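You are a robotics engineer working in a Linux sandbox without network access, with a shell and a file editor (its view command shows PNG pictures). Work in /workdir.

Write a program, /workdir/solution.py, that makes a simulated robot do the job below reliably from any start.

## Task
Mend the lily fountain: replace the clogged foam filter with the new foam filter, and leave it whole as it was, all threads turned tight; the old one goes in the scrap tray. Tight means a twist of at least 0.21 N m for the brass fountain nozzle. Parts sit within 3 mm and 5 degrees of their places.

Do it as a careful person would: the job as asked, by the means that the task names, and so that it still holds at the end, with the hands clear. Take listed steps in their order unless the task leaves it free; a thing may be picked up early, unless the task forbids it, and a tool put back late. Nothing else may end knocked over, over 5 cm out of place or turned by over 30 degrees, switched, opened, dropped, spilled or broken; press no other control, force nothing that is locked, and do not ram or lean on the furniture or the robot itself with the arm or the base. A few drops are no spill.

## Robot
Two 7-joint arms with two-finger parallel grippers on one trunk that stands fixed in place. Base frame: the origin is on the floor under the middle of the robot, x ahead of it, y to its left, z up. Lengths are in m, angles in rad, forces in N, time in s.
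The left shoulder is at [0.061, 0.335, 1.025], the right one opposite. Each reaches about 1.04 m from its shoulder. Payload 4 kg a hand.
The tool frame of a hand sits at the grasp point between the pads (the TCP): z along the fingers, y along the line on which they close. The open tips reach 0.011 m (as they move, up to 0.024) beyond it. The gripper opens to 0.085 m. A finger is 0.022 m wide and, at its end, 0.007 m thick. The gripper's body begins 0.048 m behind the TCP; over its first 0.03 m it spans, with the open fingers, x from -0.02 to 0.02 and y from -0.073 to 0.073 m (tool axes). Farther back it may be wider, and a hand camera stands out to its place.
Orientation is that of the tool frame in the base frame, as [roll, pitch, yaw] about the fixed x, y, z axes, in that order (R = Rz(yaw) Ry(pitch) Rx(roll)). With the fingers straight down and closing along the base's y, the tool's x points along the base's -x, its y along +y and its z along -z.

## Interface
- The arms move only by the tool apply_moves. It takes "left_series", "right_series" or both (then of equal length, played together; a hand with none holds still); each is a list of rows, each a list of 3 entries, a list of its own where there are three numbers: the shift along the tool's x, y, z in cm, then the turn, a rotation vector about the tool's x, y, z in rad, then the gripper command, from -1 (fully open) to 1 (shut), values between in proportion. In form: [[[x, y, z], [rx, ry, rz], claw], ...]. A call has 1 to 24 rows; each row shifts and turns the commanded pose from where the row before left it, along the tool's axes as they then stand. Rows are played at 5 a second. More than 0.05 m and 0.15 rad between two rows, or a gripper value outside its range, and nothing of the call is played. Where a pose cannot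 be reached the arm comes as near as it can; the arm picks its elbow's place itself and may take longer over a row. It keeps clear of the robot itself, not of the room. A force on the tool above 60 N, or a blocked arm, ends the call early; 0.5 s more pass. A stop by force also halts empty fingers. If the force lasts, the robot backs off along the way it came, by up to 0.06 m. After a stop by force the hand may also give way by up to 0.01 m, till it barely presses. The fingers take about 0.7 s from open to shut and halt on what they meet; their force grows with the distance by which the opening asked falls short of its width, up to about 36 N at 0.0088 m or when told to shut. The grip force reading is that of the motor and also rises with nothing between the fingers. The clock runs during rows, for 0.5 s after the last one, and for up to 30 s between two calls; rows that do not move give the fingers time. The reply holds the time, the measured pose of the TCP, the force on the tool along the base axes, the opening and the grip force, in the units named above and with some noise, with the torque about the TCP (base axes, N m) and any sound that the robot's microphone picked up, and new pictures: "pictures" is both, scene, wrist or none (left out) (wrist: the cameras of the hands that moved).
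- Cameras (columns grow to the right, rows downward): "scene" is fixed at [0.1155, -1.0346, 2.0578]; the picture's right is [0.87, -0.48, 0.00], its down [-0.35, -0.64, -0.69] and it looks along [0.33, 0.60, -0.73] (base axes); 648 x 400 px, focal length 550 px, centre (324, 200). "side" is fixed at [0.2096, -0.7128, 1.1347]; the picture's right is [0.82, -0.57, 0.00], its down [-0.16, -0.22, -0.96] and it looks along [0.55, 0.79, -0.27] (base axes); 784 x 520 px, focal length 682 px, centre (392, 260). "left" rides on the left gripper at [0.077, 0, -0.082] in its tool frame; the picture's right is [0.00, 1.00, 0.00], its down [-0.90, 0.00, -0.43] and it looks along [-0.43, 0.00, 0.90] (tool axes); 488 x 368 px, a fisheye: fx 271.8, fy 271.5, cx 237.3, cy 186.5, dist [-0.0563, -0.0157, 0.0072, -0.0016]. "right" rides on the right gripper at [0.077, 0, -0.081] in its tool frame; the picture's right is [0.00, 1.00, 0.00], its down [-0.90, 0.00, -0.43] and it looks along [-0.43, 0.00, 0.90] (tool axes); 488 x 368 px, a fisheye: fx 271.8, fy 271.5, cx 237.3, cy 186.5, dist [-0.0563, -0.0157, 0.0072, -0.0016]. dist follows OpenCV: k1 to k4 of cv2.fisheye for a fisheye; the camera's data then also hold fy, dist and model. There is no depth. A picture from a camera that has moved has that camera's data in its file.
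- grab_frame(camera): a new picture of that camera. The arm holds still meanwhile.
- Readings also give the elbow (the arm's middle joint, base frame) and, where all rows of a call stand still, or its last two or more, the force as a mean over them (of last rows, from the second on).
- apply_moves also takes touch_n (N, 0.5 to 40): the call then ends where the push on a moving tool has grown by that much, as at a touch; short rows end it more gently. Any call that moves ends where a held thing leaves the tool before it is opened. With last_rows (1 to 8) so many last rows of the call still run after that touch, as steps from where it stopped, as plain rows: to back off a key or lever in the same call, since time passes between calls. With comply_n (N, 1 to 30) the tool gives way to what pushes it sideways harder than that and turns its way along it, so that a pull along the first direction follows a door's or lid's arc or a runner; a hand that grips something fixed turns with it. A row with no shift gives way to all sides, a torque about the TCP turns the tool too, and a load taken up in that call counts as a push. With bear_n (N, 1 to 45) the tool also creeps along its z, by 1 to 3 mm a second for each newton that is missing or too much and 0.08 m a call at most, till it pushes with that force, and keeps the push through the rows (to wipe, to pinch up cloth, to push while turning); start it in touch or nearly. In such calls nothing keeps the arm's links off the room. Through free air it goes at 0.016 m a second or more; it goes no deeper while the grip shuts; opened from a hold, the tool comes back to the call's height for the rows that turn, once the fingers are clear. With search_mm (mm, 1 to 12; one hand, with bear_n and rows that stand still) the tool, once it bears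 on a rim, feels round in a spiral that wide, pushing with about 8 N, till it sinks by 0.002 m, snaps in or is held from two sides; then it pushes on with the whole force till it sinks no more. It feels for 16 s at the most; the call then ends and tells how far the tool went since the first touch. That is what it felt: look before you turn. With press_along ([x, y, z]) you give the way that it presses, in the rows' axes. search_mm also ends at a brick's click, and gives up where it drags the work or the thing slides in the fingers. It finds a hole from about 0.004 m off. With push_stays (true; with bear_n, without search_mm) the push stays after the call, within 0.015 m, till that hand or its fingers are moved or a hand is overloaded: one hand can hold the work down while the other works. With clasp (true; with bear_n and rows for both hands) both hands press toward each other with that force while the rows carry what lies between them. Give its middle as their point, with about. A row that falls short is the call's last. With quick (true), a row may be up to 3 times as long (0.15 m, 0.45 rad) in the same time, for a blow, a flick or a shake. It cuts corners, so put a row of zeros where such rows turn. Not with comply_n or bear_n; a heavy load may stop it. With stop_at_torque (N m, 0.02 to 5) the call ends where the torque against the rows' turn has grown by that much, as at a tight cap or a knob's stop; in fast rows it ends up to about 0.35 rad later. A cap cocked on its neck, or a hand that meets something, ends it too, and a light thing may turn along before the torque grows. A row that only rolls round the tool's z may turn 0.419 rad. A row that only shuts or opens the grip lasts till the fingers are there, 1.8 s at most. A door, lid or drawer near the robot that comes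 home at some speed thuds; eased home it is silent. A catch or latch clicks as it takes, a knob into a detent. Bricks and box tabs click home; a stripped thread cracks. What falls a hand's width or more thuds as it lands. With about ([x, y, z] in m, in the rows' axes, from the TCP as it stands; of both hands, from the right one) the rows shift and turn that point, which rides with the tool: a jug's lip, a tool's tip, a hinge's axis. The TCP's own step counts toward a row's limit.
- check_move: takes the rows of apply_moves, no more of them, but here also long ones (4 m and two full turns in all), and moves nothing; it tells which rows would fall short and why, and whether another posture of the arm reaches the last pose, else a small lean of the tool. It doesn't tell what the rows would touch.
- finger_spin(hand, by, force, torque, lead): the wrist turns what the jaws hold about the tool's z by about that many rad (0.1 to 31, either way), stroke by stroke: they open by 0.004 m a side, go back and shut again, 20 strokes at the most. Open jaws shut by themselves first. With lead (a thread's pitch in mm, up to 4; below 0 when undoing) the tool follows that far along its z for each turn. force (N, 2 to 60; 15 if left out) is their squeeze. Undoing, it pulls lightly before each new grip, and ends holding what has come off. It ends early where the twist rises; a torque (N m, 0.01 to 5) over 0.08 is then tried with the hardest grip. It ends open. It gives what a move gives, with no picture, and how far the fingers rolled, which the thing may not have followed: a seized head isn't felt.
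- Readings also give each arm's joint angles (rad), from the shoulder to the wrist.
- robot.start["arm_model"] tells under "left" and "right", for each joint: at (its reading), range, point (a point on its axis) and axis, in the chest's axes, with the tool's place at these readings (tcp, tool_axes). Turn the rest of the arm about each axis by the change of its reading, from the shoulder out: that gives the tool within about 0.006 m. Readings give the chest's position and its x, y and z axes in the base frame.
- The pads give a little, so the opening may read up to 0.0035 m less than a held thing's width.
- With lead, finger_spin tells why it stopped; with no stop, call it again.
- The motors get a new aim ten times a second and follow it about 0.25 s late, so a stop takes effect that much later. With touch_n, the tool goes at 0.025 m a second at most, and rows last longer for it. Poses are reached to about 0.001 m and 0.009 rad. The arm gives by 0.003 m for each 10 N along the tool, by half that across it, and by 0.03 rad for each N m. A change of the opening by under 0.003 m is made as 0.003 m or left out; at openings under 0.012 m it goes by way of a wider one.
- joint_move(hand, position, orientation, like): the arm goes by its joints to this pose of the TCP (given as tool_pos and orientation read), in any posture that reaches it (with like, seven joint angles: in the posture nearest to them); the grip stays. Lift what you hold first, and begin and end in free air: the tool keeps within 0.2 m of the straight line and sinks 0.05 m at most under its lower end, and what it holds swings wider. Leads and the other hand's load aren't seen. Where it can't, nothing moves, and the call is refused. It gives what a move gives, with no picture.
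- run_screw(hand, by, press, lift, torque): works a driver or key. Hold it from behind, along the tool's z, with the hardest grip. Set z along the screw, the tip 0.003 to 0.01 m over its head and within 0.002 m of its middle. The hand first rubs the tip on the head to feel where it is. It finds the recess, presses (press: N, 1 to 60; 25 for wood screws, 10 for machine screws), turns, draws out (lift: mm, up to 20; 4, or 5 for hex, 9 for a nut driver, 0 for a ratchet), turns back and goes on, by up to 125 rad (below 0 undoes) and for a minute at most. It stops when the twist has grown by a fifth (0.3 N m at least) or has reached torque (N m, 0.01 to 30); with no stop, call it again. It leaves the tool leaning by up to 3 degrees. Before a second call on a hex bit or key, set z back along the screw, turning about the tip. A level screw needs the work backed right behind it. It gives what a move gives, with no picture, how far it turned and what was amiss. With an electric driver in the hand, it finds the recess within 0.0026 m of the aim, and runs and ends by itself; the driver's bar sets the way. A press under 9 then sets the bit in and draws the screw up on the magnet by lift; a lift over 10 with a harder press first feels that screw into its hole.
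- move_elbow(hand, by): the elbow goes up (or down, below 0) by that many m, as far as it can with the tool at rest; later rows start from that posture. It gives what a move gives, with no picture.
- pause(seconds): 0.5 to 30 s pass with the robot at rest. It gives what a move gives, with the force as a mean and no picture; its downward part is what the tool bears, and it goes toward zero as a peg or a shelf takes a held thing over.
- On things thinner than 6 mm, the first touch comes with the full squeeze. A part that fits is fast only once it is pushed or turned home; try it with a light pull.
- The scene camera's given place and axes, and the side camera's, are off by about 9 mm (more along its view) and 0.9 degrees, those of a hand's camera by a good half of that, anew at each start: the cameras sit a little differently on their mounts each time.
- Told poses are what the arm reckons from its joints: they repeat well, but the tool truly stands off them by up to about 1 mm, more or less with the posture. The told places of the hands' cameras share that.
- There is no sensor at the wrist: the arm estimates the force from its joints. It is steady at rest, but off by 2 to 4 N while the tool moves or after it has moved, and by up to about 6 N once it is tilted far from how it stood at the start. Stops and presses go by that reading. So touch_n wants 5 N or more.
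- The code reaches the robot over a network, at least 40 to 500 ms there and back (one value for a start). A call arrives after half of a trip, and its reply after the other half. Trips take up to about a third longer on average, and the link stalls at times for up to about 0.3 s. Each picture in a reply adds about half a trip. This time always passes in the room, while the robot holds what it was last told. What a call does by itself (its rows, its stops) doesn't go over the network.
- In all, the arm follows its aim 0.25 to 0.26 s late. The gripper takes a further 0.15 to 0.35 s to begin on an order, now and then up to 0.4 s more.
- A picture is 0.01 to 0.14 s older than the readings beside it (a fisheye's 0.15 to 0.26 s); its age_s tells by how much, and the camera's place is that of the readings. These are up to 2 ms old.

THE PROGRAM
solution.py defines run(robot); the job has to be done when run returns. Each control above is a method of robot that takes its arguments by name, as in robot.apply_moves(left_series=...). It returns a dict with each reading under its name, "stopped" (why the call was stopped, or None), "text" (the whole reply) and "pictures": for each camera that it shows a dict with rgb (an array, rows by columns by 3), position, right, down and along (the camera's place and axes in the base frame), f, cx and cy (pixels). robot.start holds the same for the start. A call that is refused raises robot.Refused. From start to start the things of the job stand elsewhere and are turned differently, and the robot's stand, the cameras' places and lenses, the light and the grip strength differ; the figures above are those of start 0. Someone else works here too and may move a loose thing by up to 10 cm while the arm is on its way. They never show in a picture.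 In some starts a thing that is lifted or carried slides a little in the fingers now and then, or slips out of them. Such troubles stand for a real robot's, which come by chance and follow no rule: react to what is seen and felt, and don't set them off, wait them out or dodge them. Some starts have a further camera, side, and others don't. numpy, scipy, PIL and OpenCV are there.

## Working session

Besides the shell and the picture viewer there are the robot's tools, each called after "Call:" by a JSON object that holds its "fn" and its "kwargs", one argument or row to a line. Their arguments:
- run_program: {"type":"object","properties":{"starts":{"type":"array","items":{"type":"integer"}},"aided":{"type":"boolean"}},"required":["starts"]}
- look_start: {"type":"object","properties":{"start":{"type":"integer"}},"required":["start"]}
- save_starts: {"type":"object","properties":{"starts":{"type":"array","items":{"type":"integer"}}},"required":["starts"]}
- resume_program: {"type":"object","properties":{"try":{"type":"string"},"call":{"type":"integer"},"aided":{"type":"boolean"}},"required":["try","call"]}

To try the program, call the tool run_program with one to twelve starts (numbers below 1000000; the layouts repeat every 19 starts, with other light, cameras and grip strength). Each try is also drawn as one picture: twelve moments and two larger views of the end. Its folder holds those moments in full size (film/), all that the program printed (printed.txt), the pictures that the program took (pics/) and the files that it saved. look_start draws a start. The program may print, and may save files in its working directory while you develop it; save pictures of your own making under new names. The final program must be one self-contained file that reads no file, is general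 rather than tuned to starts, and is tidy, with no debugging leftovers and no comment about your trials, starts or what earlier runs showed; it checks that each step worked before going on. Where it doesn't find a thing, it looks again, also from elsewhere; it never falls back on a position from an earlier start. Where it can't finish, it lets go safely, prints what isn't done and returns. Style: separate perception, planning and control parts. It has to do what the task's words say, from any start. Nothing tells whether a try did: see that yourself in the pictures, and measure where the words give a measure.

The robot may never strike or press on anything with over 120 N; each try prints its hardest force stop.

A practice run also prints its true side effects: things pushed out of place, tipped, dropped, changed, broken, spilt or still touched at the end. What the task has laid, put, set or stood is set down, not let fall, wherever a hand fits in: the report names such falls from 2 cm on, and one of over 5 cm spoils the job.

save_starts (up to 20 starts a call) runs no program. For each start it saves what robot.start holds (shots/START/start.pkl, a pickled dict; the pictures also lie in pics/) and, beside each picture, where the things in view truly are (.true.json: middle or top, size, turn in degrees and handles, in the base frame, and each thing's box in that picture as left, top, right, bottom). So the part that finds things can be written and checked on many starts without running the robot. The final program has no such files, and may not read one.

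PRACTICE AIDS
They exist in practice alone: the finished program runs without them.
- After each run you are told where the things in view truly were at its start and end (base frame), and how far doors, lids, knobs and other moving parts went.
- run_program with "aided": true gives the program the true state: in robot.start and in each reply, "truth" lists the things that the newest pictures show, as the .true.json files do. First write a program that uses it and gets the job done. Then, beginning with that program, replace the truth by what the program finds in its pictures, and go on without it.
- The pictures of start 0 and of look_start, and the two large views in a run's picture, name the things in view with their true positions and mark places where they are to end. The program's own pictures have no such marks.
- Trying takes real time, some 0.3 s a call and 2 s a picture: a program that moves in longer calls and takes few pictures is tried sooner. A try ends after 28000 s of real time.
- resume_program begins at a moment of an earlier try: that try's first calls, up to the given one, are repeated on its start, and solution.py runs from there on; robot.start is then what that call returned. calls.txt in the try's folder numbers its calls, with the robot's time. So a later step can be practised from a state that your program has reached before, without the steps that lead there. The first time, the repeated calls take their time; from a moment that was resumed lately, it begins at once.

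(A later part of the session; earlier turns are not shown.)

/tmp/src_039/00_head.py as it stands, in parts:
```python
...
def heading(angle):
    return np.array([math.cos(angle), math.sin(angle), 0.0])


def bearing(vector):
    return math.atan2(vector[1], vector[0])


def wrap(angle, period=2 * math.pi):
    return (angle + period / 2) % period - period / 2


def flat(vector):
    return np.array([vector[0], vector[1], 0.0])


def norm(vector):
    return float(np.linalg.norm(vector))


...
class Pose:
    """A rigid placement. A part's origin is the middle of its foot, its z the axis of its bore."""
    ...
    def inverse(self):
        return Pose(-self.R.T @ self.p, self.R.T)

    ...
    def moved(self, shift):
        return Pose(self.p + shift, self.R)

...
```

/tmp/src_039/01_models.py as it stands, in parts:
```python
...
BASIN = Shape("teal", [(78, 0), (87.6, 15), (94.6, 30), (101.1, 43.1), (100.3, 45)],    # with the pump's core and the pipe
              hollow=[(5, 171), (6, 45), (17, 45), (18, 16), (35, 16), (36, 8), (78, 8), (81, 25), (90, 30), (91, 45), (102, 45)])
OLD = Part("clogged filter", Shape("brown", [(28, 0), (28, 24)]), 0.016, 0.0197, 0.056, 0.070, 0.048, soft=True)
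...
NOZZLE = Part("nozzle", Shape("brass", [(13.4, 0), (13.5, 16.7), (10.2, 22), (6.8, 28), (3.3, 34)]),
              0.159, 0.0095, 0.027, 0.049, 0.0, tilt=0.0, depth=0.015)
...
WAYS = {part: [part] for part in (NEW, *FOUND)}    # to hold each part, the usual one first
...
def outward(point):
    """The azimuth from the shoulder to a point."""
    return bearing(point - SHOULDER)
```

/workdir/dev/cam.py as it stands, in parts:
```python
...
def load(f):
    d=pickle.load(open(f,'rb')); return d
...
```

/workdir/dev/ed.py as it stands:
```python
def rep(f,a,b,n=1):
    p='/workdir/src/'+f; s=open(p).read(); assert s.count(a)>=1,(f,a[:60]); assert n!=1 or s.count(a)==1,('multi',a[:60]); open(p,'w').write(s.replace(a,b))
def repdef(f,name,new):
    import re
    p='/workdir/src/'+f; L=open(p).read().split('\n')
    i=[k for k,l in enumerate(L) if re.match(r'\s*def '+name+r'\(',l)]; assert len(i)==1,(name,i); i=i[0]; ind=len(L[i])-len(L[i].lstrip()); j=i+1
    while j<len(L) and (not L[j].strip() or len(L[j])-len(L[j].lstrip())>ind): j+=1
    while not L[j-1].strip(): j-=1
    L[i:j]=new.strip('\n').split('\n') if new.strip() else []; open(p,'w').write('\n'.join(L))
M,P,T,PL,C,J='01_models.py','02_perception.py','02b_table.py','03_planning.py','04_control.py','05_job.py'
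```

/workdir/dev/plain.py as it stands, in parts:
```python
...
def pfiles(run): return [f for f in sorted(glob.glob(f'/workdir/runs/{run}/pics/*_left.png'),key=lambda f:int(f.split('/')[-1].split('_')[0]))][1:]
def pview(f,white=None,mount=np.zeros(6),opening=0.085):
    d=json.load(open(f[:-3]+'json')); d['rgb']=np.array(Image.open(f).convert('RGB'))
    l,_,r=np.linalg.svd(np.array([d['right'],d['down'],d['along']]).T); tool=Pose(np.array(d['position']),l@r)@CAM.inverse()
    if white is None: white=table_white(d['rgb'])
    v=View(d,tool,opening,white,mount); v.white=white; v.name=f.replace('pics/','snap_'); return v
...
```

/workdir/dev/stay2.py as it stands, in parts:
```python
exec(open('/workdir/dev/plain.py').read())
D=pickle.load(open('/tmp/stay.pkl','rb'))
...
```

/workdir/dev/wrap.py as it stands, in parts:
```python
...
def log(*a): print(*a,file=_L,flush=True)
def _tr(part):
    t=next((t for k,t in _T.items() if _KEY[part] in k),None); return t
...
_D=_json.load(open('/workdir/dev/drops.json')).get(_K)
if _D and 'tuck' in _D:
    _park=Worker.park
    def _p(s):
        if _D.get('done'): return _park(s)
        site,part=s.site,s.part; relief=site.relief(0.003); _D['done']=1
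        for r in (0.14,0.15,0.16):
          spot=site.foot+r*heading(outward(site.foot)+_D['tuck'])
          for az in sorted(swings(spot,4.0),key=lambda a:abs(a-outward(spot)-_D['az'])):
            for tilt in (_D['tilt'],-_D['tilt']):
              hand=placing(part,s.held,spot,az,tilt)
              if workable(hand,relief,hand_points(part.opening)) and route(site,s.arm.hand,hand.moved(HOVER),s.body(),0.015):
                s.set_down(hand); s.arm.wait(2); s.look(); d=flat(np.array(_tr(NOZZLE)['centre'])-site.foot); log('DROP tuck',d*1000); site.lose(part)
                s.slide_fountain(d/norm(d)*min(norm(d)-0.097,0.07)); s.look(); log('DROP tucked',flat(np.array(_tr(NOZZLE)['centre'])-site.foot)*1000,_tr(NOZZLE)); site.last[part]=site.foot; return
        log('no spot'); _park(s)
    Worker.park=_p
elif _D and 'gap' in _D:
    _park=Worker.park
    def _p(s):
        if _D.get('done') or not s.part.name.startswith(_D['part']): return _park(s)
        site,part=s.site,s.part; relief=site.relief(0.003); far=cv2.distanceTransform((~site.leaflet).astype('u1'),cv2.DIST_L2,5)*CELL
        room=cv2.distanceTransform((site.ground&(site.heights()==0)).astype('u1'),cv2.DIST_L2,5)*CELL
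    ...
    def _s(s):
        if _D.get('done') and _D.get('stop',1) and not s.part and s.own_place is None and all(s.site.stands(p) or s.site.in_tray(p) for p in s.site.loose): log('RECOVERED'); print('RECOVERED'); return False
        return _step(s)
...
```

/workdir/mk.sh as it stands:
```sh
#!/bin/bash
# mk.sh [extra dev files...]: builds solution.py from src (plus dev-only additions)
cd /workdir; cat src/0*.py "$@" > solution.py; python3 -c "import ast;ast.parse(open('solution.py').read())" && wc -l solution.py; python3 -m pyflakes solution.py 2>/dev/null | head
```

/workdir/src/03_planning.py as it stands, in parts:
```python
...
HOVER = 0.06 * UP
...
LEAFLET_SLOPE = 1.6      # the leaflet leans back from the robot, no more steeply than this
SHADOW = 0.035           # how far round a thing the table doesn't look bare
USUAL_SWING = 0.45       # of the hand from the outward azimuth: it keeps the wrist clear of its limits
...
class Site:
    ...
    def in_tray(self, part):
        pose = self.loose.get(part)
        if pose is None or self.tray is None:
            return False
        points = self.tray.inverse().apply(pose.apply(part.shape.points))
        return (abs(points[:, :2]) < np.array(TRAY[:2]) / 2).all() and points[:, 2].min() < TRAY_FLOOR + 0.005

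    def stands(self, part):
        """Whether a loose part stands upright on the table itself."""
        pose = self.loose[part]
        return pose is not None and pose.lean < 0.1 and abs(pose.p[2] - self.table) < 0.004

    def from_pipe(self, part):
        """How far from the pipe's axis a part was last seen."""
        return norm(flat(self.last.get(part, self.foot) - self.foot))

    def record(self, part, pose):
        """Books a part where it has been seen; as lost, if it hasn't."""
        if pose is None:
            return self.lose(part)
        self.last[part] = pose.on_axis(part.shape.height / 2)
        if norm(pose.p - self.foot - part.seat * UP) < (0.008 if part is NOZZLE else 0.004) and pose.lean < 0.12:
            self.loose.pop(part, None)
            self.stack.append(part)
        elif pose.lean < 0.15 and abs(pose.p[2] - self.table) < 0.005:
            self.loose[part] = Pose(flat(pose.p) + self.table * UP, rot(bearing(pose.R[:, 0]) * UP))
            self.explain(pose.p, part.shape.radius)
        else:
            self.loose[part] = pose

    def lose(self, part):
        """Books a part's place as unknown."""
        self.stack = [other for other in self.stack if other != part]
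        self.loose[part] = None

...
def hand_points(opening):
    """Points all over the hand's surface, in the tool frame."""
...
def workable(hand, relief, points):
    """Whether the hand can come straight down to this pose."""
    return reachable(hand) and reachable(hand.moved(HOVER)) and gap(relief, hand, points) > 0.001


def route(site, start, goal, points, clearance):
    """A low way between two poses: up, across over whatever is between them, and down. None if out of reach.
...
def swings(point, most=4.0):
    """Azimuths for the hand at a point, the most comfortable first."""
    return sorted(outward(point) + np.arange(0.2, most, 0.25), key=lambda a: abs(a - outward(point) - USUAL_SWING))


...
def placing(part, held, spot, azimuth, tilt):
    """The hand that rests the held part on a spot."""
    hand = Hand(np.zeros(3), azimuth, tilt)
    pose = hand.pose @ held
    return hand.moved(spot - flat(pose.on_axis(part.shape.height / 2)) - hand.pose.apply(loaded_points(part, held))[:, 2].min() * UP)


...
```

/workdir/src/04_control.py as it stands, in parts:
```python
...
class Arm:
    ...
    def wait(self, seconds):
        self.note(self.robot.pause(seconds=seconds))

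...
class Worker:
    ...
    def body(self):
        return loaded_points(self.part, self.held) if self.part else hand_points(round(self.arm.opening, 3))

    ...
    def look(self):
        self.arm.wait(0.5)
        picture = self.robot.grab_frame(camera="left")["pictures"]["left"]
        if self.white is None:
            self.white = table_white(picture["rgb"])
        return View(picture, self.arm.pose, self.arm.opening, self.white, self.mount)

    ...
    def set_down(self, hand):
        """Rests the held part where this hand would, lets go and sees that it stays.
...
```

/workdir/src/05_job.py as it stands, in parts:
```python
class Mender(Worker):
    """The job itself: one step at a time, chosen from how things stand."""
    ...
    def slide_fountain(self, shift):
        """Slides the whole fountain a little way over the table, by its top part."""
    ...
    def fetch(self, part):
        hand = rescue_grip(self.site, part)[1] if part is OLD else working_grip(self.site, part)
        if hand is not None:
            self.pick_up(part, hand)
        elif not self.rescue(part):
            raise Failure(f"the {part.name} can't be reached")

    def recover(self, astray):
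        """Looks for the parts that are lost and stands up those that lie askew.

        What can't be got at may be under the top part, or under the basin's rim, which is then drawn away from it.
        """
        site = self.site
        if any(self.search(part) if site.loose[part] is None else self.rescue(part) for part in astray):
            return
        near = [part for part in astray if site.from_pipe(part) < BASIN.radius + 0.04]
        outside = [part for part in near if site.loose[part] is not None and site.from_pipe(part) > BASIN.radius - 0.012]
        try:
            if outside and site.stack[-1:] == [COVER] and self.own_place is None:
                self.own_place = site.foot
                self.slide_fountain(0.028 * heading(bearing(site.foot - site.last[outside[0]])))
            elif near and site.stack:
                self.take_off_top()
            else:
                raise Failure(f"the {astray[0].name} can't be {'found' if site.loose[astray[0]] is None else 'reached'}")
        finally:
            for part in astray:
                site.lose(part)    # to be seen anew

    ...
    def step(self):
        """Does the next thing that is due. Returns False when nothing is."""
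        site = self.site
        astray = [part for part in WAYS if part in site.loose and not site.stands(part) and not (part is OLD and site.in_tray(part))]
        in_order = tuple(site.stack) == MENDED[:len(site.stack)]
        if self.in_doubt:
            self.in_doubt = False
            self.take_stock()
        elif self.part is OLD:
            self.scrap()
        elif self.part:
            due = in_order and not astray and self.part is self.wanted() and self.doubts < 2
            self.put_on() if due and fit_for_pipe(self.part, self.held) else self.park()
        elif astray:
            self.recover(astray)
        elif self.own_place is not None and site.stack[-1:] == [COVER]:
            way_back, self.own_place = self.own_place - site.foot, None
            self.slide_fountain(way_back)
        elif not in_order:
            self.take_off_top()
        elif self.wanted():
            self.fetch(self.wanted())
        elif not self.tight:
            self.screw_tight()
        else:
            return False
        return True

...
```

Call:
{"fn": "run_program", "kwargs": {
  "starts": [0,1,7,15,5,14,16,11,408,409,410,414],
  "aided": true
}}

```text
start 0: the program ran to its end; ended at 208 s after 115 calls; force stops 0; side effects: none; picture: runs/042_start0/film.png
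truly, at the start (base frame, m): fountain basin middle [0.623, -0.029, 0.826], turned -83.0 degrees; new foam filter middle [0.694, 0.31, 0.752], turned -90.0 degrees; pump cover middle [0.623, -0.029, 0.785], turned -83.0 degrees; large lily dish middle [0.623, -0.029, 0.836], turned -83.0 degrees; small lily dish middle [0.623, -0.029, 0.879], turned -83.0 degrees; brass fountain nozzle middle [0.623, -0.029, 0.916], turned -83.0 degrees; scrap top [0.722, -0.259, 0.744], turned -58.0 degrees
truly, at the end (base frame, m): fountain basin middle [0.624, -0.028, 0.826], turned -83.0 degrees; new foam filter middle [0.694, 0.31, 0.752], turned -90.0 degrees; pump cover middle [0.624, -0.028, 0.785], turned -83.0 degrees; large lily dish middle [0.624, -0.028, 0.836], turned -83.0 degrees; small lily dish middle [0.623, -0.029, 0.879], turned -82.0 degrees; brass fountain nozzle middle [0.723, 0.036, 0.757], turned 131.0 degrees; scrap top [0.722, -0.259, 0.744], turned -58.0 degrees
RECOVERED
Not done: the clogged filter isn't in the scrap tray; the new filter isn't on the fountain; the nozzle isn't on the fountain; the nozzle isn't screwed tight.

start 1: the program ran to its end; ended at 221 s after 126 calls; force stops 0; side effects: none; picture: runs/042_start1/film.png
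truly, at the start (base frame, m): fountain basin middle [0.634, 0.161, 0.826], turned -126.0 degrees; new foam filter middle [0.676, 0.371, 0.752], turned 122.0 degrees; pump cover middle [0.634, 0.161, 0.785], turned -126.0 degrees; large lily dish middle [0.634, 0.161, 0.836], turned -126.0 degrees; small lily dish middle [0.634, 0.161, 0.879], turned -126.0 degrees; brass fountain nozzle middle [0.634, 0.161, 0.916], turned -126.0 degrees; scrap top [0.611, -0.083, 0.744], turned -106.0 degrees; scrap tray middle [0.611, -0.083, 0.751], turned -106.0 degrees
truly, at the end (base frame, m): fountain basin middle [0.632, 0.158, 0.826], turned -125.0 degrees; new foam filter middle [0.676, 0.371, 0.752], turned 122.0 degrees; pump cover middle [0.632, 0.158, 0.785], turned -125.0 degrees; large lily dish middle [0.632, 0.159, 0.836], turned -124.0 degrees; small lily dish middle [0.633, 0.158, 0.879], turned -81.0 degrees; brass fountain nozzle middle [0.612, 0.037, 0.757], turned -145.0 degrees; scrap top [0.611, -0.083, 0.744], turned -106.0 degrees; scrap tray middle [0.611, -0.083, 0.751], turned -106.0 degrees
RECOVERED
Not done: the clogged filter isn't in the scrap tray; the new filter isn't on the fountain; the nozzle isn't on the fountain; the nozzle isn't screwed tight.

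start 7: the program ran to its end; ended at 227 s after 132 calls; force stops 0; side effects: none; picture: runs/042_start7/film.png
truly, at the start (base frame, m): fountain basin middle [0.581, 0.164, 0.826], turned -98.0 degrees; new foam filter middle [0.631, 0.357, 0.752], turned -43.0 degrees; pump cover middle [0.581, 0.164, 0.785], turned -98.0 degrees; large lily dish middle [0.581, 0.164, 0.836], turned -98.0 degrees; small lily dish middle [0.581, 0.164, 0.879], turned -98.0 degrees; brass fountain nozzle middle [0.581, 0.164, 0.916], turned -98.0 degrees; scrap top [0.562, -0.159, 0.744], turned -88.0 degrees; scrap tray middle [0.562, -0.159, 0.751], turned -88.0 degrees
truly, at the end (base frame, m): fountain basin middle [0.581, 0.165, 0.826], turned -96.0 degrees; new foam filter middle [0.631, 0.357, 0.752], turned -43.0 degrees; pump cover middle [0.581, 0.165, 0.785], turned -96.0 degrees; large lily dish middle [0.581, 0.165, 0.836], turned -97.0 degrees; small lily dish middle [0.582, 0.165, 0.879], turned -175.0 degrees; brass fountain nozzle middle [0.467, 0.227, 0.757], turned -21.0 degrees; scrap top [0.562, -0.159, 0.744], turned -88.0 degrees
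RECOVERED
Not done: the clogged filter isn't in the scrap tray; the new filter isn't on the fountain; the nozzle isn't on the fountain; the nozzle isn't screwed tight.

start 15: the program ran to its end; ended at 246 s after 134 calls; force stops 0; side effects: none; picture: runs/042_start15/film.png
truly, at the start (base frame, m): fountain basin middle [0.571, 0.135, 0.826], turned -116.0 degrees; new foam filter middle [0.659, 0.346, 0.752], turned -113.0 degrees; pump cover middle [0.571, 0.135, 0.785], turned -116.0 degrees; large lily dish middle [0.571, 0.135, 0.836], turned -116.0 degrees; small lily dish middle [0.571, 0.135, 0.879], turned -116.0 degrees; brass fountain nozzle middle [0.571, 0.135, 0.916], turned -116.0 degrees; scrap top [0.491, -0.091, 0.744], turned -93.0 degrees; scrap tray middle [0.491, -0.091, 0.751], turned -93.0 degrees
truly, at the end (base frame, m): fountain basin middle [0.571, 0.135, 0.826], turned -115.0 degrees; new foam filter middle [0.659, 0.346, 0.752], turned -113.0 degrees; pump cover middle [0.571, 0.135, 0.785], turned -115.0 degrees; large lily dish middle [0.571, 0.135, 0.836], turned -115.0 degrees; small lily dish middle [0.571, 0.135, 0.879], turned -102.0 degrees; brass fountain nozzle middle [0.711, 0.149, 0.757], turned -170.0 degrees; scrap top [0.491, -0.091, 0.744], turned -93.0 degrees; scrap tray middle [0.491, -0.091, 0.751], turned -93.0 degrees
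RECOVERED
Not done: the clogged filter isn't in the scrap tray; the new filter isn't on the fountain; the nozzle isn't on the fountain; the nozzle isn't screwed tight.

start 5: the program ran to its end; ended at 241 s after 135 calls; force stops 0; side effects: none; picture: runs/042_start5/film.png
truly, at the start (base frame, m): fountain basin middle [0.562, 0.024, 0.826], turned -127.0 degrees; new foam filter middle [0.563, 0.263, 0.752], turned -62.0 degrees; pump cover middle [0.562, 0.024, 0.785], turned -127.0 degrees; large lily dish middle [0.562, 0.024, 0.836], turned -127.0 degrees; small lily dish middle [0.562, 0.024, 0.879], turned -127.0 degrees; brass fountain nozzle middle [0.562, 0.024, 0.916], turned -127.0 degrees; scrap top [0.661, -0.262, 0.744], turned -81.0 degrees
truly, at the end (base frame, m): fountain basin middle [0.556, 0.012, 0.826], turned -117.0 degrees; new foam filter middle [0.563, 0.263, 0.752], turned -62.0 degrees; pump cover middle [0.556, 0.012, 0.785], turned -117.0 degrees; large lily dish middle [0.556, 0.012, 0.836], turned -117.0 degrees; small lily dish middle [0.556, 0.012, 0.879], turned -138.0 degrees; brass fountain nozzle middle [0.651, -0.115, 0.757], turned -175.0 degrees; scrap top [0.661, -0.262, 0.744], turned -81.0 degrees
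RECOVERED
Not done: the clogged filter isn't in the scrap tray; the new filter isn't on the fountain; the nozzle isn't on the fountain; the nozzle isn't screwed tight.

start 14: the program ran to its end; ended at 773 s after 432 calls; force stops 0; side effects: none; picture: runs/042_start14/film.png
truly, at the start (base frame, m): fountain basin middle [0.58, 0.045, 0.826], turned -109.0 degrees; new foam filter middle [0.654, 0.25, 0.752], turned -17.0 degrees; pump cover middle [0.58, 0.045, 0.785], turned -109.0 degrees; large lily dish middle [0.58, 0.045, 0.836], turned -109.0 degrees; small lily dish middle [0.58, 0.045, 0.879], turned -109.0 degrees; brass fountain nozzle middle [0.58, 0.045, 0.916], turned -109.0 degrees; scrap top [0.581, -0.184, 0.744], turned -88.0 degrees; scrap tray middle [0.581, -0.184, 0.751], turned -88.0 degrees
truly, at the end (base frame, m): fountain basin middle [0.572, 0.069, 0.826], turned -100.0 degrees; pump cover middle [0.572, 0.068, 0.785], turned -99.0 degrees; large lily dish middle [0.573, 0.068, 0.836], turned -109.0 degrees; small lily dish middle [0.573, 0.068, 0.879], turned -109.0 degrees; brass fountain nozzle middle [0.536, 0.164, 0.757], turned -120.0 degrees; clogged foam filter middle [0.578, -0.183, 0.756], turned -118.0 degrees; scrap top [0.581, -0.184, 0.744], turned -88.0 degrees
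Trying again: the nozzle can't be reached.
Trying again: the nozzle can't be reached.
Trying again: the nozzle can't be reached.
Trying again: the nozzle can't be reached.
Trying again: the nozzle can't be reached.
The work had to stop: the nozzle can't be reached.
Not done: the nozzle isn't on the fountain; the nozzle isn't screwed tight.

start 16: the program ran to its end; ended at 146 s after 82 calls; force stops 0; side effects: none; picture: runs/042_start16/film.png
truly, at the start (base frame, m): fountain basin middle [0.499, 0.042, 0.826], turned -81.0 degrees; new foam filter middle [0.445, 0.299, 0.752], turned 89.0 degrees; pump cover middle [0.499, 0.042, 0.785], turned -81.0 degrees; large lily dish middle [0.499, 0.042, 0.836], turned -81.0 degrees; small lily dish middle [0.499, 0.042, 0.879], turned -81.0 degrees; brass fountain nozzle middle [0.499, 0.042, 0.916], turned -81.0 degrees; scrap top [0.533, -0.21, 0.744], turned -119.0 degrees; lily fountain leaflet middle [0.75, 0.031, 0.873], turned -89.0 degrees; scrap tray middle [0.533, -0.21, 0.751], turned -119.0 degrees
truly, at the end (base frame, m): fountain basin middle [0.499, 0.042, 0.826], turned -81.0 degrees; new foam filter middle [0.445, 0.299, 0.752], turned 89.0 degrees; pump cover middle [0.499, 0.042, 0.785], turned -81.0 degrees; large lily dish middle [0.499, 0.042, 0.836], turned -81.0 degrees; small lily dish middle [0.499, 0.042, 0.879], turned -81.0 degrees; brass fountain nozzle middle [0.579, 0.179, 0.757], turned 11.0 degrees; scrap top [0.533, -0.21, 0.744], turned -119.0 degrees; lily fountain leaflet middle [0.75, 0.031, 0.873], turned -89.0 degrees
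RECOVERED
Not done: the clogged filter isn't in the scrap tray; the new filter isn't on the fountain; the nozzle isn't on the fountain; the nozzle isn't screwed tight.

start 11: the program ran to its end; ended at 2589 s after 1442 calls; force stops 0; side effects: ff spout on the floor; picture: runs/042_start11/film.png
truly, at the start (base frame, m): fountain basin middle [0.582, 0.135, 0.826], turned -37.0 degrees; new foam filter middle [0.618, 0.365, 0.752], turned 109.0 degrees; pump cover middle [0.582, 0.135, 0.785], turned -37.0 degrees; large lily dish middle [0.582, 0.135, 0.836], turned -37.0 degrees; small lily dish middle [0.582, 0.135, 0.879], turned -37.0 degrees; brass fountain nozzle middle [0.582, 0.135, 0.916], turned -37.0 degrees; scrap top [0.652, -0.115, 0.744], turned -104.0 degrees; scrap tray middle [0.652, -0.115, 0.751], turned -104.0 degrees
truly, at the end (base frame, m): fountain basin middle [0.585, 0.13, 0.826], turned -40.0 degrees; new foam filter middle [0.618, 0.365, 0.752], turned 109.0 degrees; pump cover middle [0.781, 0.12, 0.769], turned -20.0 degrees; large lily dish middle [0.741, 0.3, 0.762], turned -35.0 degrees; small lily dish middle [0.74, 0.019, 0.76], turned -21.0 degrees; brass fountain nozzle middle [0.58, -0.389, 0.017], turned 37.0 degrees; clogged foam filter middle [0.651, -0.115, 0.756], turned -56.0 degrees; scrap top [0.652, -0.115, 0.744], turned -104.0 degrees
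Trying again: the nozzle can't be found.
Trying again: the nozzle can't be found.
Trying again: the nozzle can't be found.
Trying again: the nozzle can't be found.
Trying again: the nozzle can't be found.
The work had to stop: the nozzle can't be found.
Not done: the new filter isn't on the fountain; the pump cover isn't on the fountain; the large dish isn't on the fountain; the small dish isn't on the fountain; the nozzle isn't on the fountain; the nozzle isn't screwed tight.

start 408: the program ran to its end; ended at 769 s after 420 calls; force stops 0; side effects: none; picture: runs/042_start408/film.png
truly, at the start (base frame, m): fountain basin middle [0.692, 0.1, 0.826], turned -71.0 degrees; new foam filter middle [0.583, 0.311, 0.752], turned 49.0 degrees; pump cover middle [0.692, 0.1, 0.785], turned -71.0 degrees; large lily dish middle [0.692, 0.1, 0.836], turned -71.0 degrees; small lily dish middle [0.692, 0.1, 0.879], turned -71.0 degrees; brass fountain nozzle middle [0.692, 0.1, 0.916], turned -71.0 degrees; scrap top [0.723, -0.137, 0.744], turned -87.0 degrees; scrap tray middle [0.723, -0.137, 0.751], turned -87.0 degrees
truly, at the end (base frame, m): fountain basin middle [0.692, 0.1, 0.826], turned -71.0 degrees; new foam filter middle [0.692, 0.1, 0.768], turned 28.0 degrees; pump cover middle [0.692, 0.1, 0.785], turned -71.0 degrees; large lily dish middle [0.692, 0.1, 0.836], turned -72.0 degrees; small lily dish middle [0.692, 0.1, 0.879], turned -72.0 degrees; brass fountain nozzle middle [0.692, 0.1, 0.916], turned -36.0 degrees; clogged foam filter middle [0.72, -0.136, 0.756], turned -85.0 degrees; scrap top [0.723, -0.137, 0.744], turned -87.0 degrees
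The nozzle has slipped out of the fingers.
The fountain is mended and the clogged filter is in the scrap tray.

start 409: the program ran to its end; ended at 605 s after 390 calls; force stops 0; side effects: none; picture: runs/042_start409/film.png
truly, at the start (base frame, m): fountain basin middle [0.655, 0.171, 0.826], turned -102.0 degrees; new foam filter middle [0.664, 0.346, 0.752], turned 112.0 degrees; pump cover middle [0.655, 0.171, 0.785], turned -102.0 degrees; large lily dish middle [0.655, 0.171, 0.836], turned -102.0 degrees; small lily dish middle [0.655, 0.171, 0.879], turned -102.0 degrees; brass fountain nozzle middle [0.655, 0.171, 0.916], turned -102.0 degrees; scrap top [0.545, -0.106, 0.744], turned -103.0 degrees; scrap tray middle [0.545, -0.106, 0.751], turned -103.0 degrees
truly, at the end (base frame, m): fountain basin middle [0.655, 0.171, 0.826], turned -102.0 degrees; new foam filter middle [0.656, 0.171, 0.768], turned 86.0 degrees; pump cover middle [0.654, 0.171, 0.785], turned -101.0 degrees; large lily dish middle [0.655, 0.171, 0.836], turned -101.0 degrees; small lily dish middle [0.655, 0.17, 0.879], turned -101.0 degrees; brass fountain nozzle middle [0.655, 0.171, 0.916], turned 83.0 degrees; clogged foam filter middle [0.545, -0.107, 0.756], turned -129.0 degrees; scrap top [0.545, -0.106, 0.744], turned -103.0 degrees; scrap tray middle [0.545, -0.106, 0.751], turned -103.0 degrees
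The fountain is mended and the clogged filter is in the scrap tray.

start 410: the program ran to its end; ended at 707 s after 412 calls; force stops 0; side effects: none; picture: runs/042_start410/film.png
truly, at the start (base frame, m): fountain basin middle [0.582, 0.135, 0.826], turned -38.0 degrees; new foam filter middle [0.618, 0.365, 0.752], turned 109.0 degrees; pump cover middle [0.582, 0.135, 0.785], turned -38.0 degrees; large lily dish middle [0.582, 0.135, 0.836], turned -38.0 degrees; small lily dish middle [0.582, 0.135, 0.879], turned -38.0 degrees; brass fountain nozzle middle [0.582, 0.135, 0.916], turned -38.0 degrees; scrap top [0.652, -0.116, 0.744], turned -104.0 degrees; scrap tray middle [0.652, -0.116, 0.751], turned -104.0 degrees
truly, at the end (base frame, m): fountain basin middle [0.582, 0.135, 0.826], turned -38.0 degrees; new foam filter middle [0.581, 0.135, 0.768], turned 80.0 degrees; pump cover middle [0.582, 0.135, 0.785], turned -36.0 degrees; large lily dish middle [0.582, 0.136, 0.836], turned -37.0 degrees; small lily dish middle [0.583, 0.135, 0.879], turned -37.0 degrees; brass fountain nozzle middle [0.582, 0.135, 0.916], turned 76.0 degrees; clogged foam filter middle [0.65, -0.115, 0.756], turned -54.0 degrees; scrap top [0.652, -0.116, 0.744], turned -104.0 degrees
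The fountain is mended and the clogged filter is in the scrap tray.

start 414: the program ran to its end; ended at 648 s after 411 calls; force stops 0; side effects: none; picture: runs/042_start414/film.png
truly, at the start (base frame, m): fountain basin middle [0.571, 0.135, 0.826], turned -116.0 degrees; new foam filter middle [0.659, 0.346, 0.752], turned -113.0 degrees; pump cover middle [0.571, 0.135, 0.785], turned -116.0 degrees; large lily dish middle [0.571, 0.135, 0.836], turned -116.0 degrees; small lily dish middle [0.571, 0.135, 0.879], turned -116.0 degrees; brass fountain nozzle middle [0.571, 0.135, 0.916], turned -116.0 degrees; scrap top [0.491, -0.091, 0.744], turned -93.0 degrees; scrap tray middle [0.491, -0.091, 0.751], turned -93.0 degrees
truly, at the end (base frame, m): fountain basin middle [0.571, 0.135, 0.826], turned -116.0 degrees; new foam filter middle [0.57, 0.135, 0.768], turned -131.0 degrees; pump cover middle [0.57, 0.135, 0.785], turned -115.0 degrees; large lily dish middle [0.571, 0.135, 0.836], turned -116.0 degrees; small lily dish middle [0.57, 0.135, 0.879], turned -161.0 degrees; brass fountain nozzle middle [0.571, 0.135, 0.916], turned -27.0 degrees; clogged foam filter middle [0.491, -0.091, 0.756], turned -139.0 degrees; scrap top [0.491, -0.091, 0.744], turned -93.0 degrees; scrap tray middle [0.491, -0.091, 0.751], turned -93.0 degrees
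The small dish has slipped out of the fingers.
The fountain is mended and the clogged filter is in the scrap tray.
```

```bash
cd /workdir; for k in 0 7 14; do grep -h "DROP\|slide_fountain" runs/042_start$k/log.txt | grep -v "grip\|snap" | cut -c1-190; done; grep -h "DROP tuck \|=record nozzle\|!" runs/042_start11/log.txt | head -5 | cut -c1-200; cat > /tmp/v6.py <<'EOF'
exec(open('/workdir/dev/plain.py').read())
for run in ('041_start410','041_start414','041_start408'):
    print(run); out=[]
    for f in pfiles(run):
        d=json.load(open(f[:-3]+'json')); l,_,r=np.linalg.svd(np.array([d['right'],d['down'],d['along']]).T); t=Pose(np.array(d['position']),l@r)@CAM.inverse()
        out.append((int(f.split('/')[-1].split('_')[0]),*(t.p*1000).round().astype(int).tolist(),round(math.degrees(bearing(t.R[:,1]))-90)))
    print(' '.join(str(o).replace(' ','') for o in out[22:58]))
EOF
python3 /tmp/v6.py
```

```text
DROP tuck [99.2 64.8  0. ]
#86 158s slide_fountain>shift 8 25 [0.6268, -0.0254, 0.9019] F [-17.1, -5.0, 7.4] w 0.0269 35.5 q [0.8 0.7 0.2 1.7 1.1 0.3 1.6] 
#88 162s slide_fountain>shift 4 [0.6362, -0.0167, 0.9587] F [-2.6, 1.3, -0.3] w 0.05 0.0 q [0.7 0.6 0.  1.6 1.  0.5 1.8] 
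  =slide_fountain [18.  11.8  0. ] foot [623.9 -29.1 739.5] [-0.1 -1.1 -1. ] -83.0
DROP tucked [99.1 65.1  0. ] {'name': 'brass fountain nozzle', 'centre': [0.723, 0.036, 0.757], 'size': [0.028, 0.028, 0.034], 'yaw': 131.0, 'tilt': 0, 'foot_top_z': [0.74, 0.774]}
DROP tuck [-114.6   64.1    0. ]
#95 163s slide_fountain>shift 12 25 [0.5547, 0.171, 0.9083] F [14.7, -7.6, 9.6] w 0.0267 44.1 q [ 0.2  0.5 -0.5  2.2  1.9  0.7  0.8] 
#97 166s slide_fountain>shift 3 [0.5486, 0.1769, 0.9594] F [0.6, 0.2, -0.3] w 0.0497 0.1 q [ 0.2  0.3 -0.4  2.1  1.5  0.6  1.2] 
  =slide_fountain [-29.9  16.8   0. ] foot [582.1 164.1 740. ] [ 1.1 -0.9 -0.5] -96.0
DROP tucked [-115.1   62.9    0. ] {'name': 'brass fountain nozzle', 'centre': [0.467, 0.227, 0.757], 'size': [0.028, 0.028, 0.034], 'yaw': -21.0, 'tilt': 0, 'foot_top_z': [0.74, 0.774]}
DROP tuck [-43.5 119.7   0. ]
#106 180s slide_fountain>shift 11 25 [0.5668, 0.0697, 0.8992] F [4.8, -1.8, 2.7] w 0.0268 42.6 q [1.1 0.6 0.5 2.  1.8 0.2 0.8] 
#108 183s slide_fountain>shift 4 [0.5635, 0.0726, 0.9582] F [-1.8, 1.7, 0.8] w 0.05 0.0 q [0.9 0.4 0.3 2.  1.1 0.3 1.5] 
  =slide_fountain [-10.4  28.6   0. ] foot [572.3  68.4 739.8] [-0.7 -0.6 -0.7] -100.0
DROP tucked [-36.3  95.6   0. ] {'name': 'brass fountain nozzle', 'centre': [0.536, 0.164, 0.757], 'size': [0.028, 0.028, 0.034], 'yaw': -120.0, 'tilt': 0, 'foot_top_z': [0.74, 0.774]}
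  =record nozzle [458.7  82.2 748.7] err [ -90.8 -137.2  449. ] lean 43/142
  =record nozzle None 
DROP tuck [  -1.1 -523.8    0. ]
  !step Failure("the nozzle can't be found")
  !step Failure("the nozzle can't be found")
041_start410
(155,775,317,842,25) (159,577,135,876,5) (168,578,135,817,5) (173,579,134,980,5) (176,757,177,860,42) (183,757,177,858,42) (187,578,135,840,5) (194,579,135,943,5) (198,619,-106,922,-11) (200,619,-106,922,-11) (203,646,-111,828,-11) (210,646,-111,827,-11) (213,620,-106,921,-11) (217,616,364,825,29) (222,615,364,765,29) (226,614,364,779,29) (229,578,135,940,5) (239,577,135,839,5) (243,757,177,861,42) (248,501,360,1080,15) (251,491,120,1090,-1) (254,450,-119,1078,-9) (258,792,214,901,10) (261,799,20,894,10) (264,826,124,949,10) (267,820,122,861,11) (271,820,122,801,10) (276,820,122,815,10) (279,577,133,975,6) (289,578,135,876,5) (299,577,135,876,5) (304,776,317,841,24) (308,775,318,782,24) (312,776,318,797,25) (315,577,135,957,4) (324,577,135,916,5)
041_start414
(154,635,-159,842,-14) (159,566,134,877,4) (168,565,135,816,5) (173,567,135,979,5) (176,495,376,860,46) (183,495,376,860,46) (187,565,134,840,4) (194,568,134,943,4) (198,495,-92,922,-19) (200,495,-92,922,-19) (203,486,-91,826,-19) (209,486,-92,826,-19) (213,496,-95,923,-19) (217,652,344,826,27) (221,655,343,765,27) (227,656,345,779,27) (230,566,135,943,4) (243,566,135,840,5) (247,497,375,861,46) (252,501,360,1079,15) (255,489,120,1089,-1) (258,450,-120,1079,-9) (262,469,515,903,37) (265,587,363,902,38) (268,575,477,935,38) (272,515,433,922,-187) (277,517,431,861,38) (281,517,433,802,38) (285,516,433,816,38) (288,566,135,977,8) (297,566,135,877,5) (311,565,136,876,4) (315,635,-160,841,-15) (319,635,-159,784,-15) (323,635,-159,798,-15) (327,566,134,961,2)
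041_start408
(157,713,296,841,23) (162,686,100,876,5) (167,686,100,816,6) (172,687,101,980,6) (175,855,257,860,20) (182,858,259,859,21) (186,685,101,840,5) (194,686,100,942,5) (198,651,-123,992,-10) (200,651,-123,992,-10) (203,715,-137,826,-10) (210,717,-136,825,-10) (213,651,-126,991,-10) (217,575,308,825,23) (222,577,309,764,23) (226,577,310,778,23) (229,685,99,941,5) (240,686,101,840,6) (244,858,256,859,20) (249,500,359,1081,14) (252,491,120,1088,-1) (255,449,-120,1078,-9) (258,863,314,895,19) (262,856,80,917,20) (265,894,226,945,20) (274,934,240,860,-211) (278,933,243,801,-211) (283,933,241,816,-211) (288,583,263,864,46) (294,583,264,862,46) (298,575,258,860,18) (303,576,259,801,18) (307,576,259,816,18) (310,688,99,976,8) (323,687,101,876,6) (333,686,101,876,6)
```

```bash
cd /workdir; cat > /tmp/e7.py <<'EOF'
exec(open('/workdir/dev/ed.py').read())
rep(PL,"""SHADOW = 0.035 ""","""BY_BASIN = 0.145         # this near the pipe, the fountain is in the way of a hand that comes for a loose part
SHADOW = 0.035 """)
rep(PL,'''    def record(self, part, pose):
''','''    def astray(self):
        """The loose parts that are lost, lie askew or stand too near the fountain."""
        return [part for part in WAYS if part in self.loose and not (part is OLD and self.in_tray(part))
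                and (not self.stands(part) or self.from_pipe(part) < BY_BASIN)]

    def record(self, part, pose):
''')
rep(J,"""        astray = [part for part in WAYS if part in site.loose and not site.stands(part) and not (part is OLD and site.in_tray(part))]
""","""        astray = site.astray()
""")
rep(J,"site.from_pipe(part) < BASIN.radius + 0.04]","site.from_pipe(part) < BY_BASIN]")
rep(J,"Looks for the parts that are lost and stands up those that lie askew.","Looks for the parts that are lost and sets the others that are astray down better.")
s=open('/workdir/dev/wrap.py').read()
a=s.index("if _D and 'tuck' in _D:"); b=s.index("elif _D and 'gap' in _D:")
s=s[:a]+'''if _D and 'tuck' in _D:
    _step0=Mender.step
    def _s0(s):
        site,part=s.site,NOZZLE
        if _D.get('done') or s.part or len(site.stack)>2: return _step0(s)
        s.fetch(part)
        if not s.part: return True
        relief=site.relief(0.003); _D['done']=1
        for r,da in itertools.product((0.128,0.14),(0,0.25,-0.25,0.5,-0.5)):
          spot=site.foot+r*heading(outward(site.foot)+_D['tuck']+da)
          for az in sorted(swings(spot,5.8),key=lambda a:abs(a-outward(spot)-_D['az'])):
            for tilt in (_D['tilt'],-_D['tilt']):
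              hand=placing(part,s.held,spot,az,tilt)
              if workable(hand,relief,hand_points(part.opening)) and route(site,s.arm.hand,hand.moved(HOVER),s.body(),0.015):
                s.set_down(hand); s.arm.wait(2); s.look(); d=flat(np.array(_tr(NOZZLE)['centre'])-site.foot); log('DROP tuck',d*1000,_tr(NOZZLE)['tilt']); site.lose(part)
                if norm(d)<0.17: s.slide_fountain(d/norm(d)*min(norm(d)-0.101,0.04))
                log('DROP tucked',norm(flat(np.array(_tr(NOZZLE)['centre'])-site.foot))*1000,_tr(NOZZLE)['tilt']); site.last[part]=site.foot; return True
        log('no spot'); return True
    Mender.step=_s0
'''+s[b:]
s=s.replace("all(s.site.stands(p) or s.site.in_tray(p) for p in s.site.loose)","not s.site.astray()")
open('/workdir/dev/wrap.py','w').write(s)
EOF
python3 /tmp/e7.py; cat > dev/drops.json <<'EOF'
{"0":{"tuck":1.3,"az":0.5,"tilt":1.0},"1":{"tuck":-1.5,"az":0.3,"tilt":0},"7":{"tuck":3.1,"az":1.5,"tilt":1.0},"15":{"tuck":0.6,"az":0.5,"tilt":1.0},"5":{"tuck":-0.6,"az":0.8,"tilt":1.0},"14":{"tuck":2.3,"az":0.5,"tilt":0,"stop":0},"16":{"tuck":0.1,"az":1.5,"tilt":0},"11":{"tuck":-2.3,"az":2.5,"tilt":1.0,"stop":0}}
EOF
./mk.sh dev/wrap.py
```

```text
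2103 solution.py
```

Call:
{"fn": "run_program", "kwargs": {
  "starts": [0,1,7,15,5,14,16,11],
  "aided": true
}}

```text
start 0: the program ran to its end; ended at 881 s after 560 calls; force stops 0; side effects: none; picture: runs/043_start0/film.png
truly, at the start (base frame, m): fountain basin middle [0.623, -0.029, 0.826], turned -83.0 degrees; new foam filter middle [0.694, 0.31, 0.752], turned -90.0 degrees; pump cover middle [0.623, -0.029, 0.785], turned -83.0 degrees; large lily dish middle [0.623, -0.029, 0.836], turned -83.0 degrees; small lily dish middle [0.623, -0.029, 0.879], turned -83.0 degrees; brass fountain nozzle middle [0.623, -0.029, 0.916], turned -83.0 degrees; scrap top [0.722, -0.259, 0.744], turned -58.0 degrees
truly, at the end (base frame, m): fountain basin middle [0.636, -0.009, 0.826], turned -82.0 degrees; new foam filter middle [0.694, 0.31, 0.752], turned -90.0 degrees; pump cover middle [0.636, -0.01, 0.785], turned -74.0 degrees; large lily dish middle [0.82, 0.32, 0.762], turned -50.0 degrees; small lily dish middle [0.579, 0.14, 0.76], turned -70.0 degrees; brass fountain nozzle middle [0.518, 0.318, 0.757], turned 63.0 degrees; scrap top [0.722, -0.259, 0.744], turned -58.0 degrees
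The nozzle has slipped out of the fingers.
RECOVERED
Not done: the clogged filter isn't in the scrap tray; the new filter isn't on the fountain; the large dish isn't on the fountain; the small dish isn't on the fountain; the nozzle isn't on the fountain; the nozzle isn't screwed tight.

start 1: the program ran to its end; ended at 353 s after 216 calls; force stops 0; side effects: none; picture: runs/043_start1/film.png
truly, at the start (base frame, m): fountain basin middle [0.634, 0.161, 0.826], turned -126.0 degrees; new foam filter middle [0.676, 0.371, 0.752], turned 122.0 degrees; pump cover middle [0.634, 0.161, 0.785], turned -126.0 degrees; large lily dish middle [0.634, 0.161, 0.836], turned -126.0 degrees; small lily dish middle [0.634, 0.161, 0.879], turned -126.0 degrees; brass fountain nozzle middle [0.634, 0.161, 0.916], turned -126.0 degrees; scrap top [0.611, -0.083, 0.744], turned -106.0 degrees; scrap tray middle [0.611, -0.083, 0.751], turned -106.0 degrees
truly, at the end (base frame, m): fountain basin middle [0.631, 0.15, 0.826], turned -126.0 degrees; new foam filter middle [0.676, 0.371, 0.752], turned 122.0 degrees; pump cover middle [0.63, 0.15, 0.785], turned -121.0 degrees; large lily dish middle [0.78, 0.46, 0.762], turned -99.0 degrees; small lily dish middle [0.74, 0.019, 0.76], turned -134.0 degrees; brass fountain nozzle middle [0.52, 0.039, 0.757], turned 114.0 degrees; scrap top [0.611, -0.083, 0.744], turned -106.0 degrees; scrap tray middle [0.611, -0.083, 0.751], turned -106.0 degrees
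RECOVERED
Not done: the clogged filter isn't in the scrap tray; the new filter isn't on the fountain; the large dish isn't on the fountain; the small dish isn't on the fountain; the nozzle isn't on the fountain; the nozzle isn't screwed tight.

start 7: the program ran to its end; ended at 544 s after 328 calls; force stops 0; side effects: none; picture: runs/043_start7/film.png
truly, at the start (base frame, m): fountain basin middle [0.581, 0.164, 0.826], turned -98.0 degrees; new foam filter middle [0.631, 0.357, 0.752], turned -43.0 degrees; pump cover middle [0.581, 0.164, 0.785], turned -98.0 degrees; large lily dish middle [0.581, 0.164, 0.836], turned -98.0 degrees; small lily dish middle [0.581, 0.164, 0.879], turned -98.0 degrees; brass fountain nozzle middle [0.581, 0.164, 0.916], turned -98.0 degrees; scrap top [0.562, -0.159, 0.744], turned -88.0 degrees; scrap tray middle [0.562, -0.159, 0.751], turned -88.0 degrees
truly, at the end (base frame, m): fountain basin middle [0.551, 0.158, 0.826], turned -96.0 degrees; new foam filter middle [0.631, 0.357, 0.752], turned -43.0 degrees; pump cover middle [0.551, 0.158, 0.785], turned -98.0 degrees; large lily dish middle [0.759, 0.401, 0.762], turned -75.0 degrees; small lily dish middle [0.639, -0.019, 0.76], turned -114.0 degrees; brass fountain nozzle middle [0.48, 0.362, 0.757], turned 109.0 degrees; scrap top [0.562, -0.159, 0.744], turned -88.0 degrees
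RECOVERED
Not done: the clogged filter isn't in the scrap tray; the new filter isn't on the fountain; the large dish isn't on the fountain; the small dish isn't on the fountain; the nozzle isn't on the fountain; the nozzle isn't screwed tight.

start 15: the program ran to its end; ended at 260 s after 146 calls; force stops 0; side effects: none; picture: runs/043_start15/film.png
truly, at the start (base frame, m): fountain basin middle [0.571, 0.135, 0.826], turned -116.0 degrees; new foam filter middle [0.659, 0.346, 0.752], turned -113.0 degrees; pump cover middle [0.571, 0.135, 0.785], turned -116.0 degrees; large lily dish middle [0.571, 0.135, 0.836], turned -116.0 degrees; small lily dish middle [0.571, 0.135, 0.879], turned -116.0 degrees; brass fountain nozzle middle [0.571, 0.135, 0.916], turned -116.0 degrees; scrap top [0.491, -0.091, 0.744], turned -93.0 degrees; scrap tray middle [0.491, -0.091, 0.751], turned -93.0 degrees
truly, at the end (base frame, m): fountain basin middle [0.571, 0.135, 0.826], turned -116.0 degrees; new foam filter middle [0.659, 0.346, 0.752], turned -113.0 degrees; pump cover middle [0.571, 0.135, 0.785], turned -116.0 degrees; large lily dish middle [0.641, -0.16, 0.762], turned -135.0 degrees; small lily dish middle [0.66, -0.02, 0.76], turned -125.0 degrees; brass fountain nozzle middle [0.702, 0.221, 0.757], turned -1.0 degrees; scrap top [0.491, -0.091, 0.744], turned -93.0 degrees; scrap tray middle [0.491, -0.091, 0.751], turned -93.0 degrees
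RECOVERED
Not done: the clogged filter isn't in the scrap tray; the new filter isn't on the fountain; the large dish isn't on the fountain; the small dish isn't on the fountain; the nozzle isn't on the fountain; the nozzle isn't screwed tight.

start 5: the program ran to its end; ended at 269 s after 153 calls; force stops 0; side effects: none; picture: runs/043_start5/film.png
truly, at the start (base frame, m): fountain basin middle [0.562, 0.024, 0.826], turned -127.0 degrees; new foam filter middle [0.563, 0.263, 0.752], turned -62.0 degrees; pump cover middle [0.562, 0.024, 0.785], turned -127.0 degrees; large lily dish middle [0.562, 0.024, 0.836], turned -127.0 degrees; small lily dish middle [0.562, 0.024, 0.879], turned -127.0 degrees; brass fountain nozzle middle [0.562, 0.024, 0.916], turned -127.0 degrees; scrap top [0.661, -0.262, 0.744], turned -81.0 degrees
truly, at the end (base frame, m): fountain basin middle [0.562, 0.025, 0.826], turned -127.0 degrees; new foam filter middle [0.563, 0.263, 0.752], turned -62.0 degrees; pump cover middle [0.562, 0.025, 0.785], turned -127.0 degrees; large lily dish middle [0.679, 0.32, 0.762], turned -92.0 degrees; small lily dish middle [0.7, -0.1, 0.76], turned -115.0 degrees; brass fountain nozzle middle [0.64, 0.159, 0.757], turned 71.0 degrees; scrap top [0.661, -0.262, 0.744], turned -81.0 degrees
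RECOVERED
Not done: the clogged filter isn't in the scrap tray; the new filter isn't on the fountain; the large dish isn't on the fountain; the small dish isn't on the fountain; the nozzle isn't on the fountain; the nozzle isn't screwed tight.

start 14: the program ran to its end; ended at 816 s after 475 calls; force stops 0; side effects: none; picture: runs/043_start14/film.png
truly, at the start (base frame, m): fountain basin middle [0.58, 0.045, 0.826], turned -109.0 degrees; new foam filter middle [0.654, 0.25, 0.752], turned -17.0 degrees; pump cover middle [0.58, 0.045, 0.785], turned -109.0 degrees; large lily dish middle [0.58, 0.045, 0.836], turned -109.0 degrees; small lily dish middle [0.58, 0.045, 0.879], turned -109.0 degrees; brass fountain nozzle middle [0.58, 0.045, 0.916], turned -109.0 degrees; scrap top [0.581, -0.184, 0.744], turned -88.0 degrees; scrap tray middle [0.581, -0.184, 0.751], turned -88.0 degrees
truly, at the end (base frame, m): fountain basin middle [0.575, 0.06, 0.826], turned -108.0 degrees; pump cover middle [0.575, 0.061, 0.785], turned -111.0 degrees; large lily dish middle [0.574, 0.06, 0.836], turned -109.0 degrees; small lily dish middle [0.574, 0.06, 0.879], turned -109.0 degrees; brass fountain nozzle middle [0.575, 0.06, 0.916], turned 136.0 degrees; clogged foam filter middle [0.579, -0.183, 0.756], turned -124.0 degrees; scrap top [0.581, -0.184, 0.744], turned -88.0 degrees
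The fountain is mended and the clogged filter is in the scrap tray.

start 16: the program ran to its end; ended at 2459 s after 1322 calls; force stops 0; side effects: none; picture: runs/043_start16/film.png
truly, at the start (base frame, m): fountain basin middle [0.499, 0.042, 0.826], turned -81.0 degrees; new foam filter middle [0.445, 0.299, 0.752], turned 89.0 degrees; pump cover middle [0.499, 0.042, 0.785], turned -81.0 degrees; large lily dish middle [0.499, 0.042, 0.836], turned -81.0 degrees; small lily dish middle [0.499, 0.042, 0.879], turned -81.0 degrees; brass fountain nozzle middle [0.499, 0.042, 0.916], turned -81.0 degrees; scrap top [0.533, -0.21, 0.744], turned -119.0 degrees; lily fountain leaflet middle [0.75, 0.031, 0.873], turned -89.0 degrees; scrap tray middle [0.533, -0.21, 0.751], turned -119.0 degrees
truly, at the end (base frame, m): fountain basin middle [0.518, 0.032, 0.826], turned -81.0 degrees; new foam filter middle [0.445, 0.299, 0.752], turned 89.0 degrees; pump cover middle [0.439, -0.32, 0.769], turned -107.0 degrees; large lily dish middle [0.72, 0.36, 0.762], turned -45.0 degrees; small lily dish middle [0.559, 0.3, 0.76], turned -51.0 degrees; brass fountain nozzle middle [0.613, -0.018, 0.757], turned 31.0 degrees; clogged foam filter middle [0.53, -0.207, 0.756], turned -97.0 degrees; scrap top [0.533, -0.21, 0.744], turned -119.0 degrees; lily fountain leaflet middle [0.75, 0.031, 0.873], turned -89.0 degrees
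Trying again: the nozzle can't be found.
Trying again: the nozzle can't be found.
Trying again: the nozzle can't be found.
Trying again: the nozzle can't be found.
Trying again: the nozzle can't be found.
The work had to stop: the nozzle can't be found.
Not done: the new filter isn't on the fountain; the pump cover isn't on the fountain; the large dish isn't on the fountain; the small dish isn't on the fountain; the nozzle isn't on the fountain; the nozzle isn't screwed tight.

start 11: the program ran to its end; ended at 2312 s after 1264 calls; force stops 0; side effects: ff spout on the floor; picture: runs/043_start11/film.png
truly, at the start (base frame, m): fountain basin middle [0.582, 0.135, 0.826], turned -37.0 degrees; new foam filter middle [0.618, 0.365, 0.752], turned 109.0 degrees; pump cover middle [0.582, 0.135, 0.785], turned -37.0 degrees; large lily dish middle [0.582, 0.135, 0.836], turned -37.0 degrees; small lily dish middle [0.582, 0.135, 0.879], turned -37.0 degrees; brass fountain nozzle middle [0.582, 0.135, 0.916], turned -37.0 degrees; scrap top [0.652, -0.115, 0.744], turned -104.0 degrees; scrap tray middle [0.652, -0.115, 0.751], turned -104.0 degrees
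truly, at the end (base frame, m): fountain basin middle [0.582, 0.135, 0.826], turned -37.0 degrees; new foam filter middle [0.618, 0.365, 0.752], turned 109.0 degrees; pump cover middle [0.761, 0.18, 0.769], turned 0.0 degrees; large lily dish middle [0.761, 0.32, 0.762], turned -17.0 degrees; small lily dish middle [0.72, 0.02, 0.76], turned -25.0 degrees; brass fountain nozzle middle [1.051, 0.521, 0.015], turned 78.0 degrees; clogged foam filter middle [0.649, -0.115, 0.756], turned -54.0 degrees; scrap top [0.652, -0.115, 0.744], turned -104.0 degrees
Trying again: the nozzle can't be found.
Trying again: the nozzle can't be found.
Trying again: the nozzle can't be found.
Trying again: the nozzle can't be found.
Trying again: the nozzle can't be found.
The work had to stop: the nozzle can't be found.
Not done: the new filter isn't on the fountain; the pump cover isn't on the fountain; the large dish isn't on the fountain; the small dish isn't on the fountain; the nozzle isn't on the fountain; the nozzle isn't screwed tight.
```

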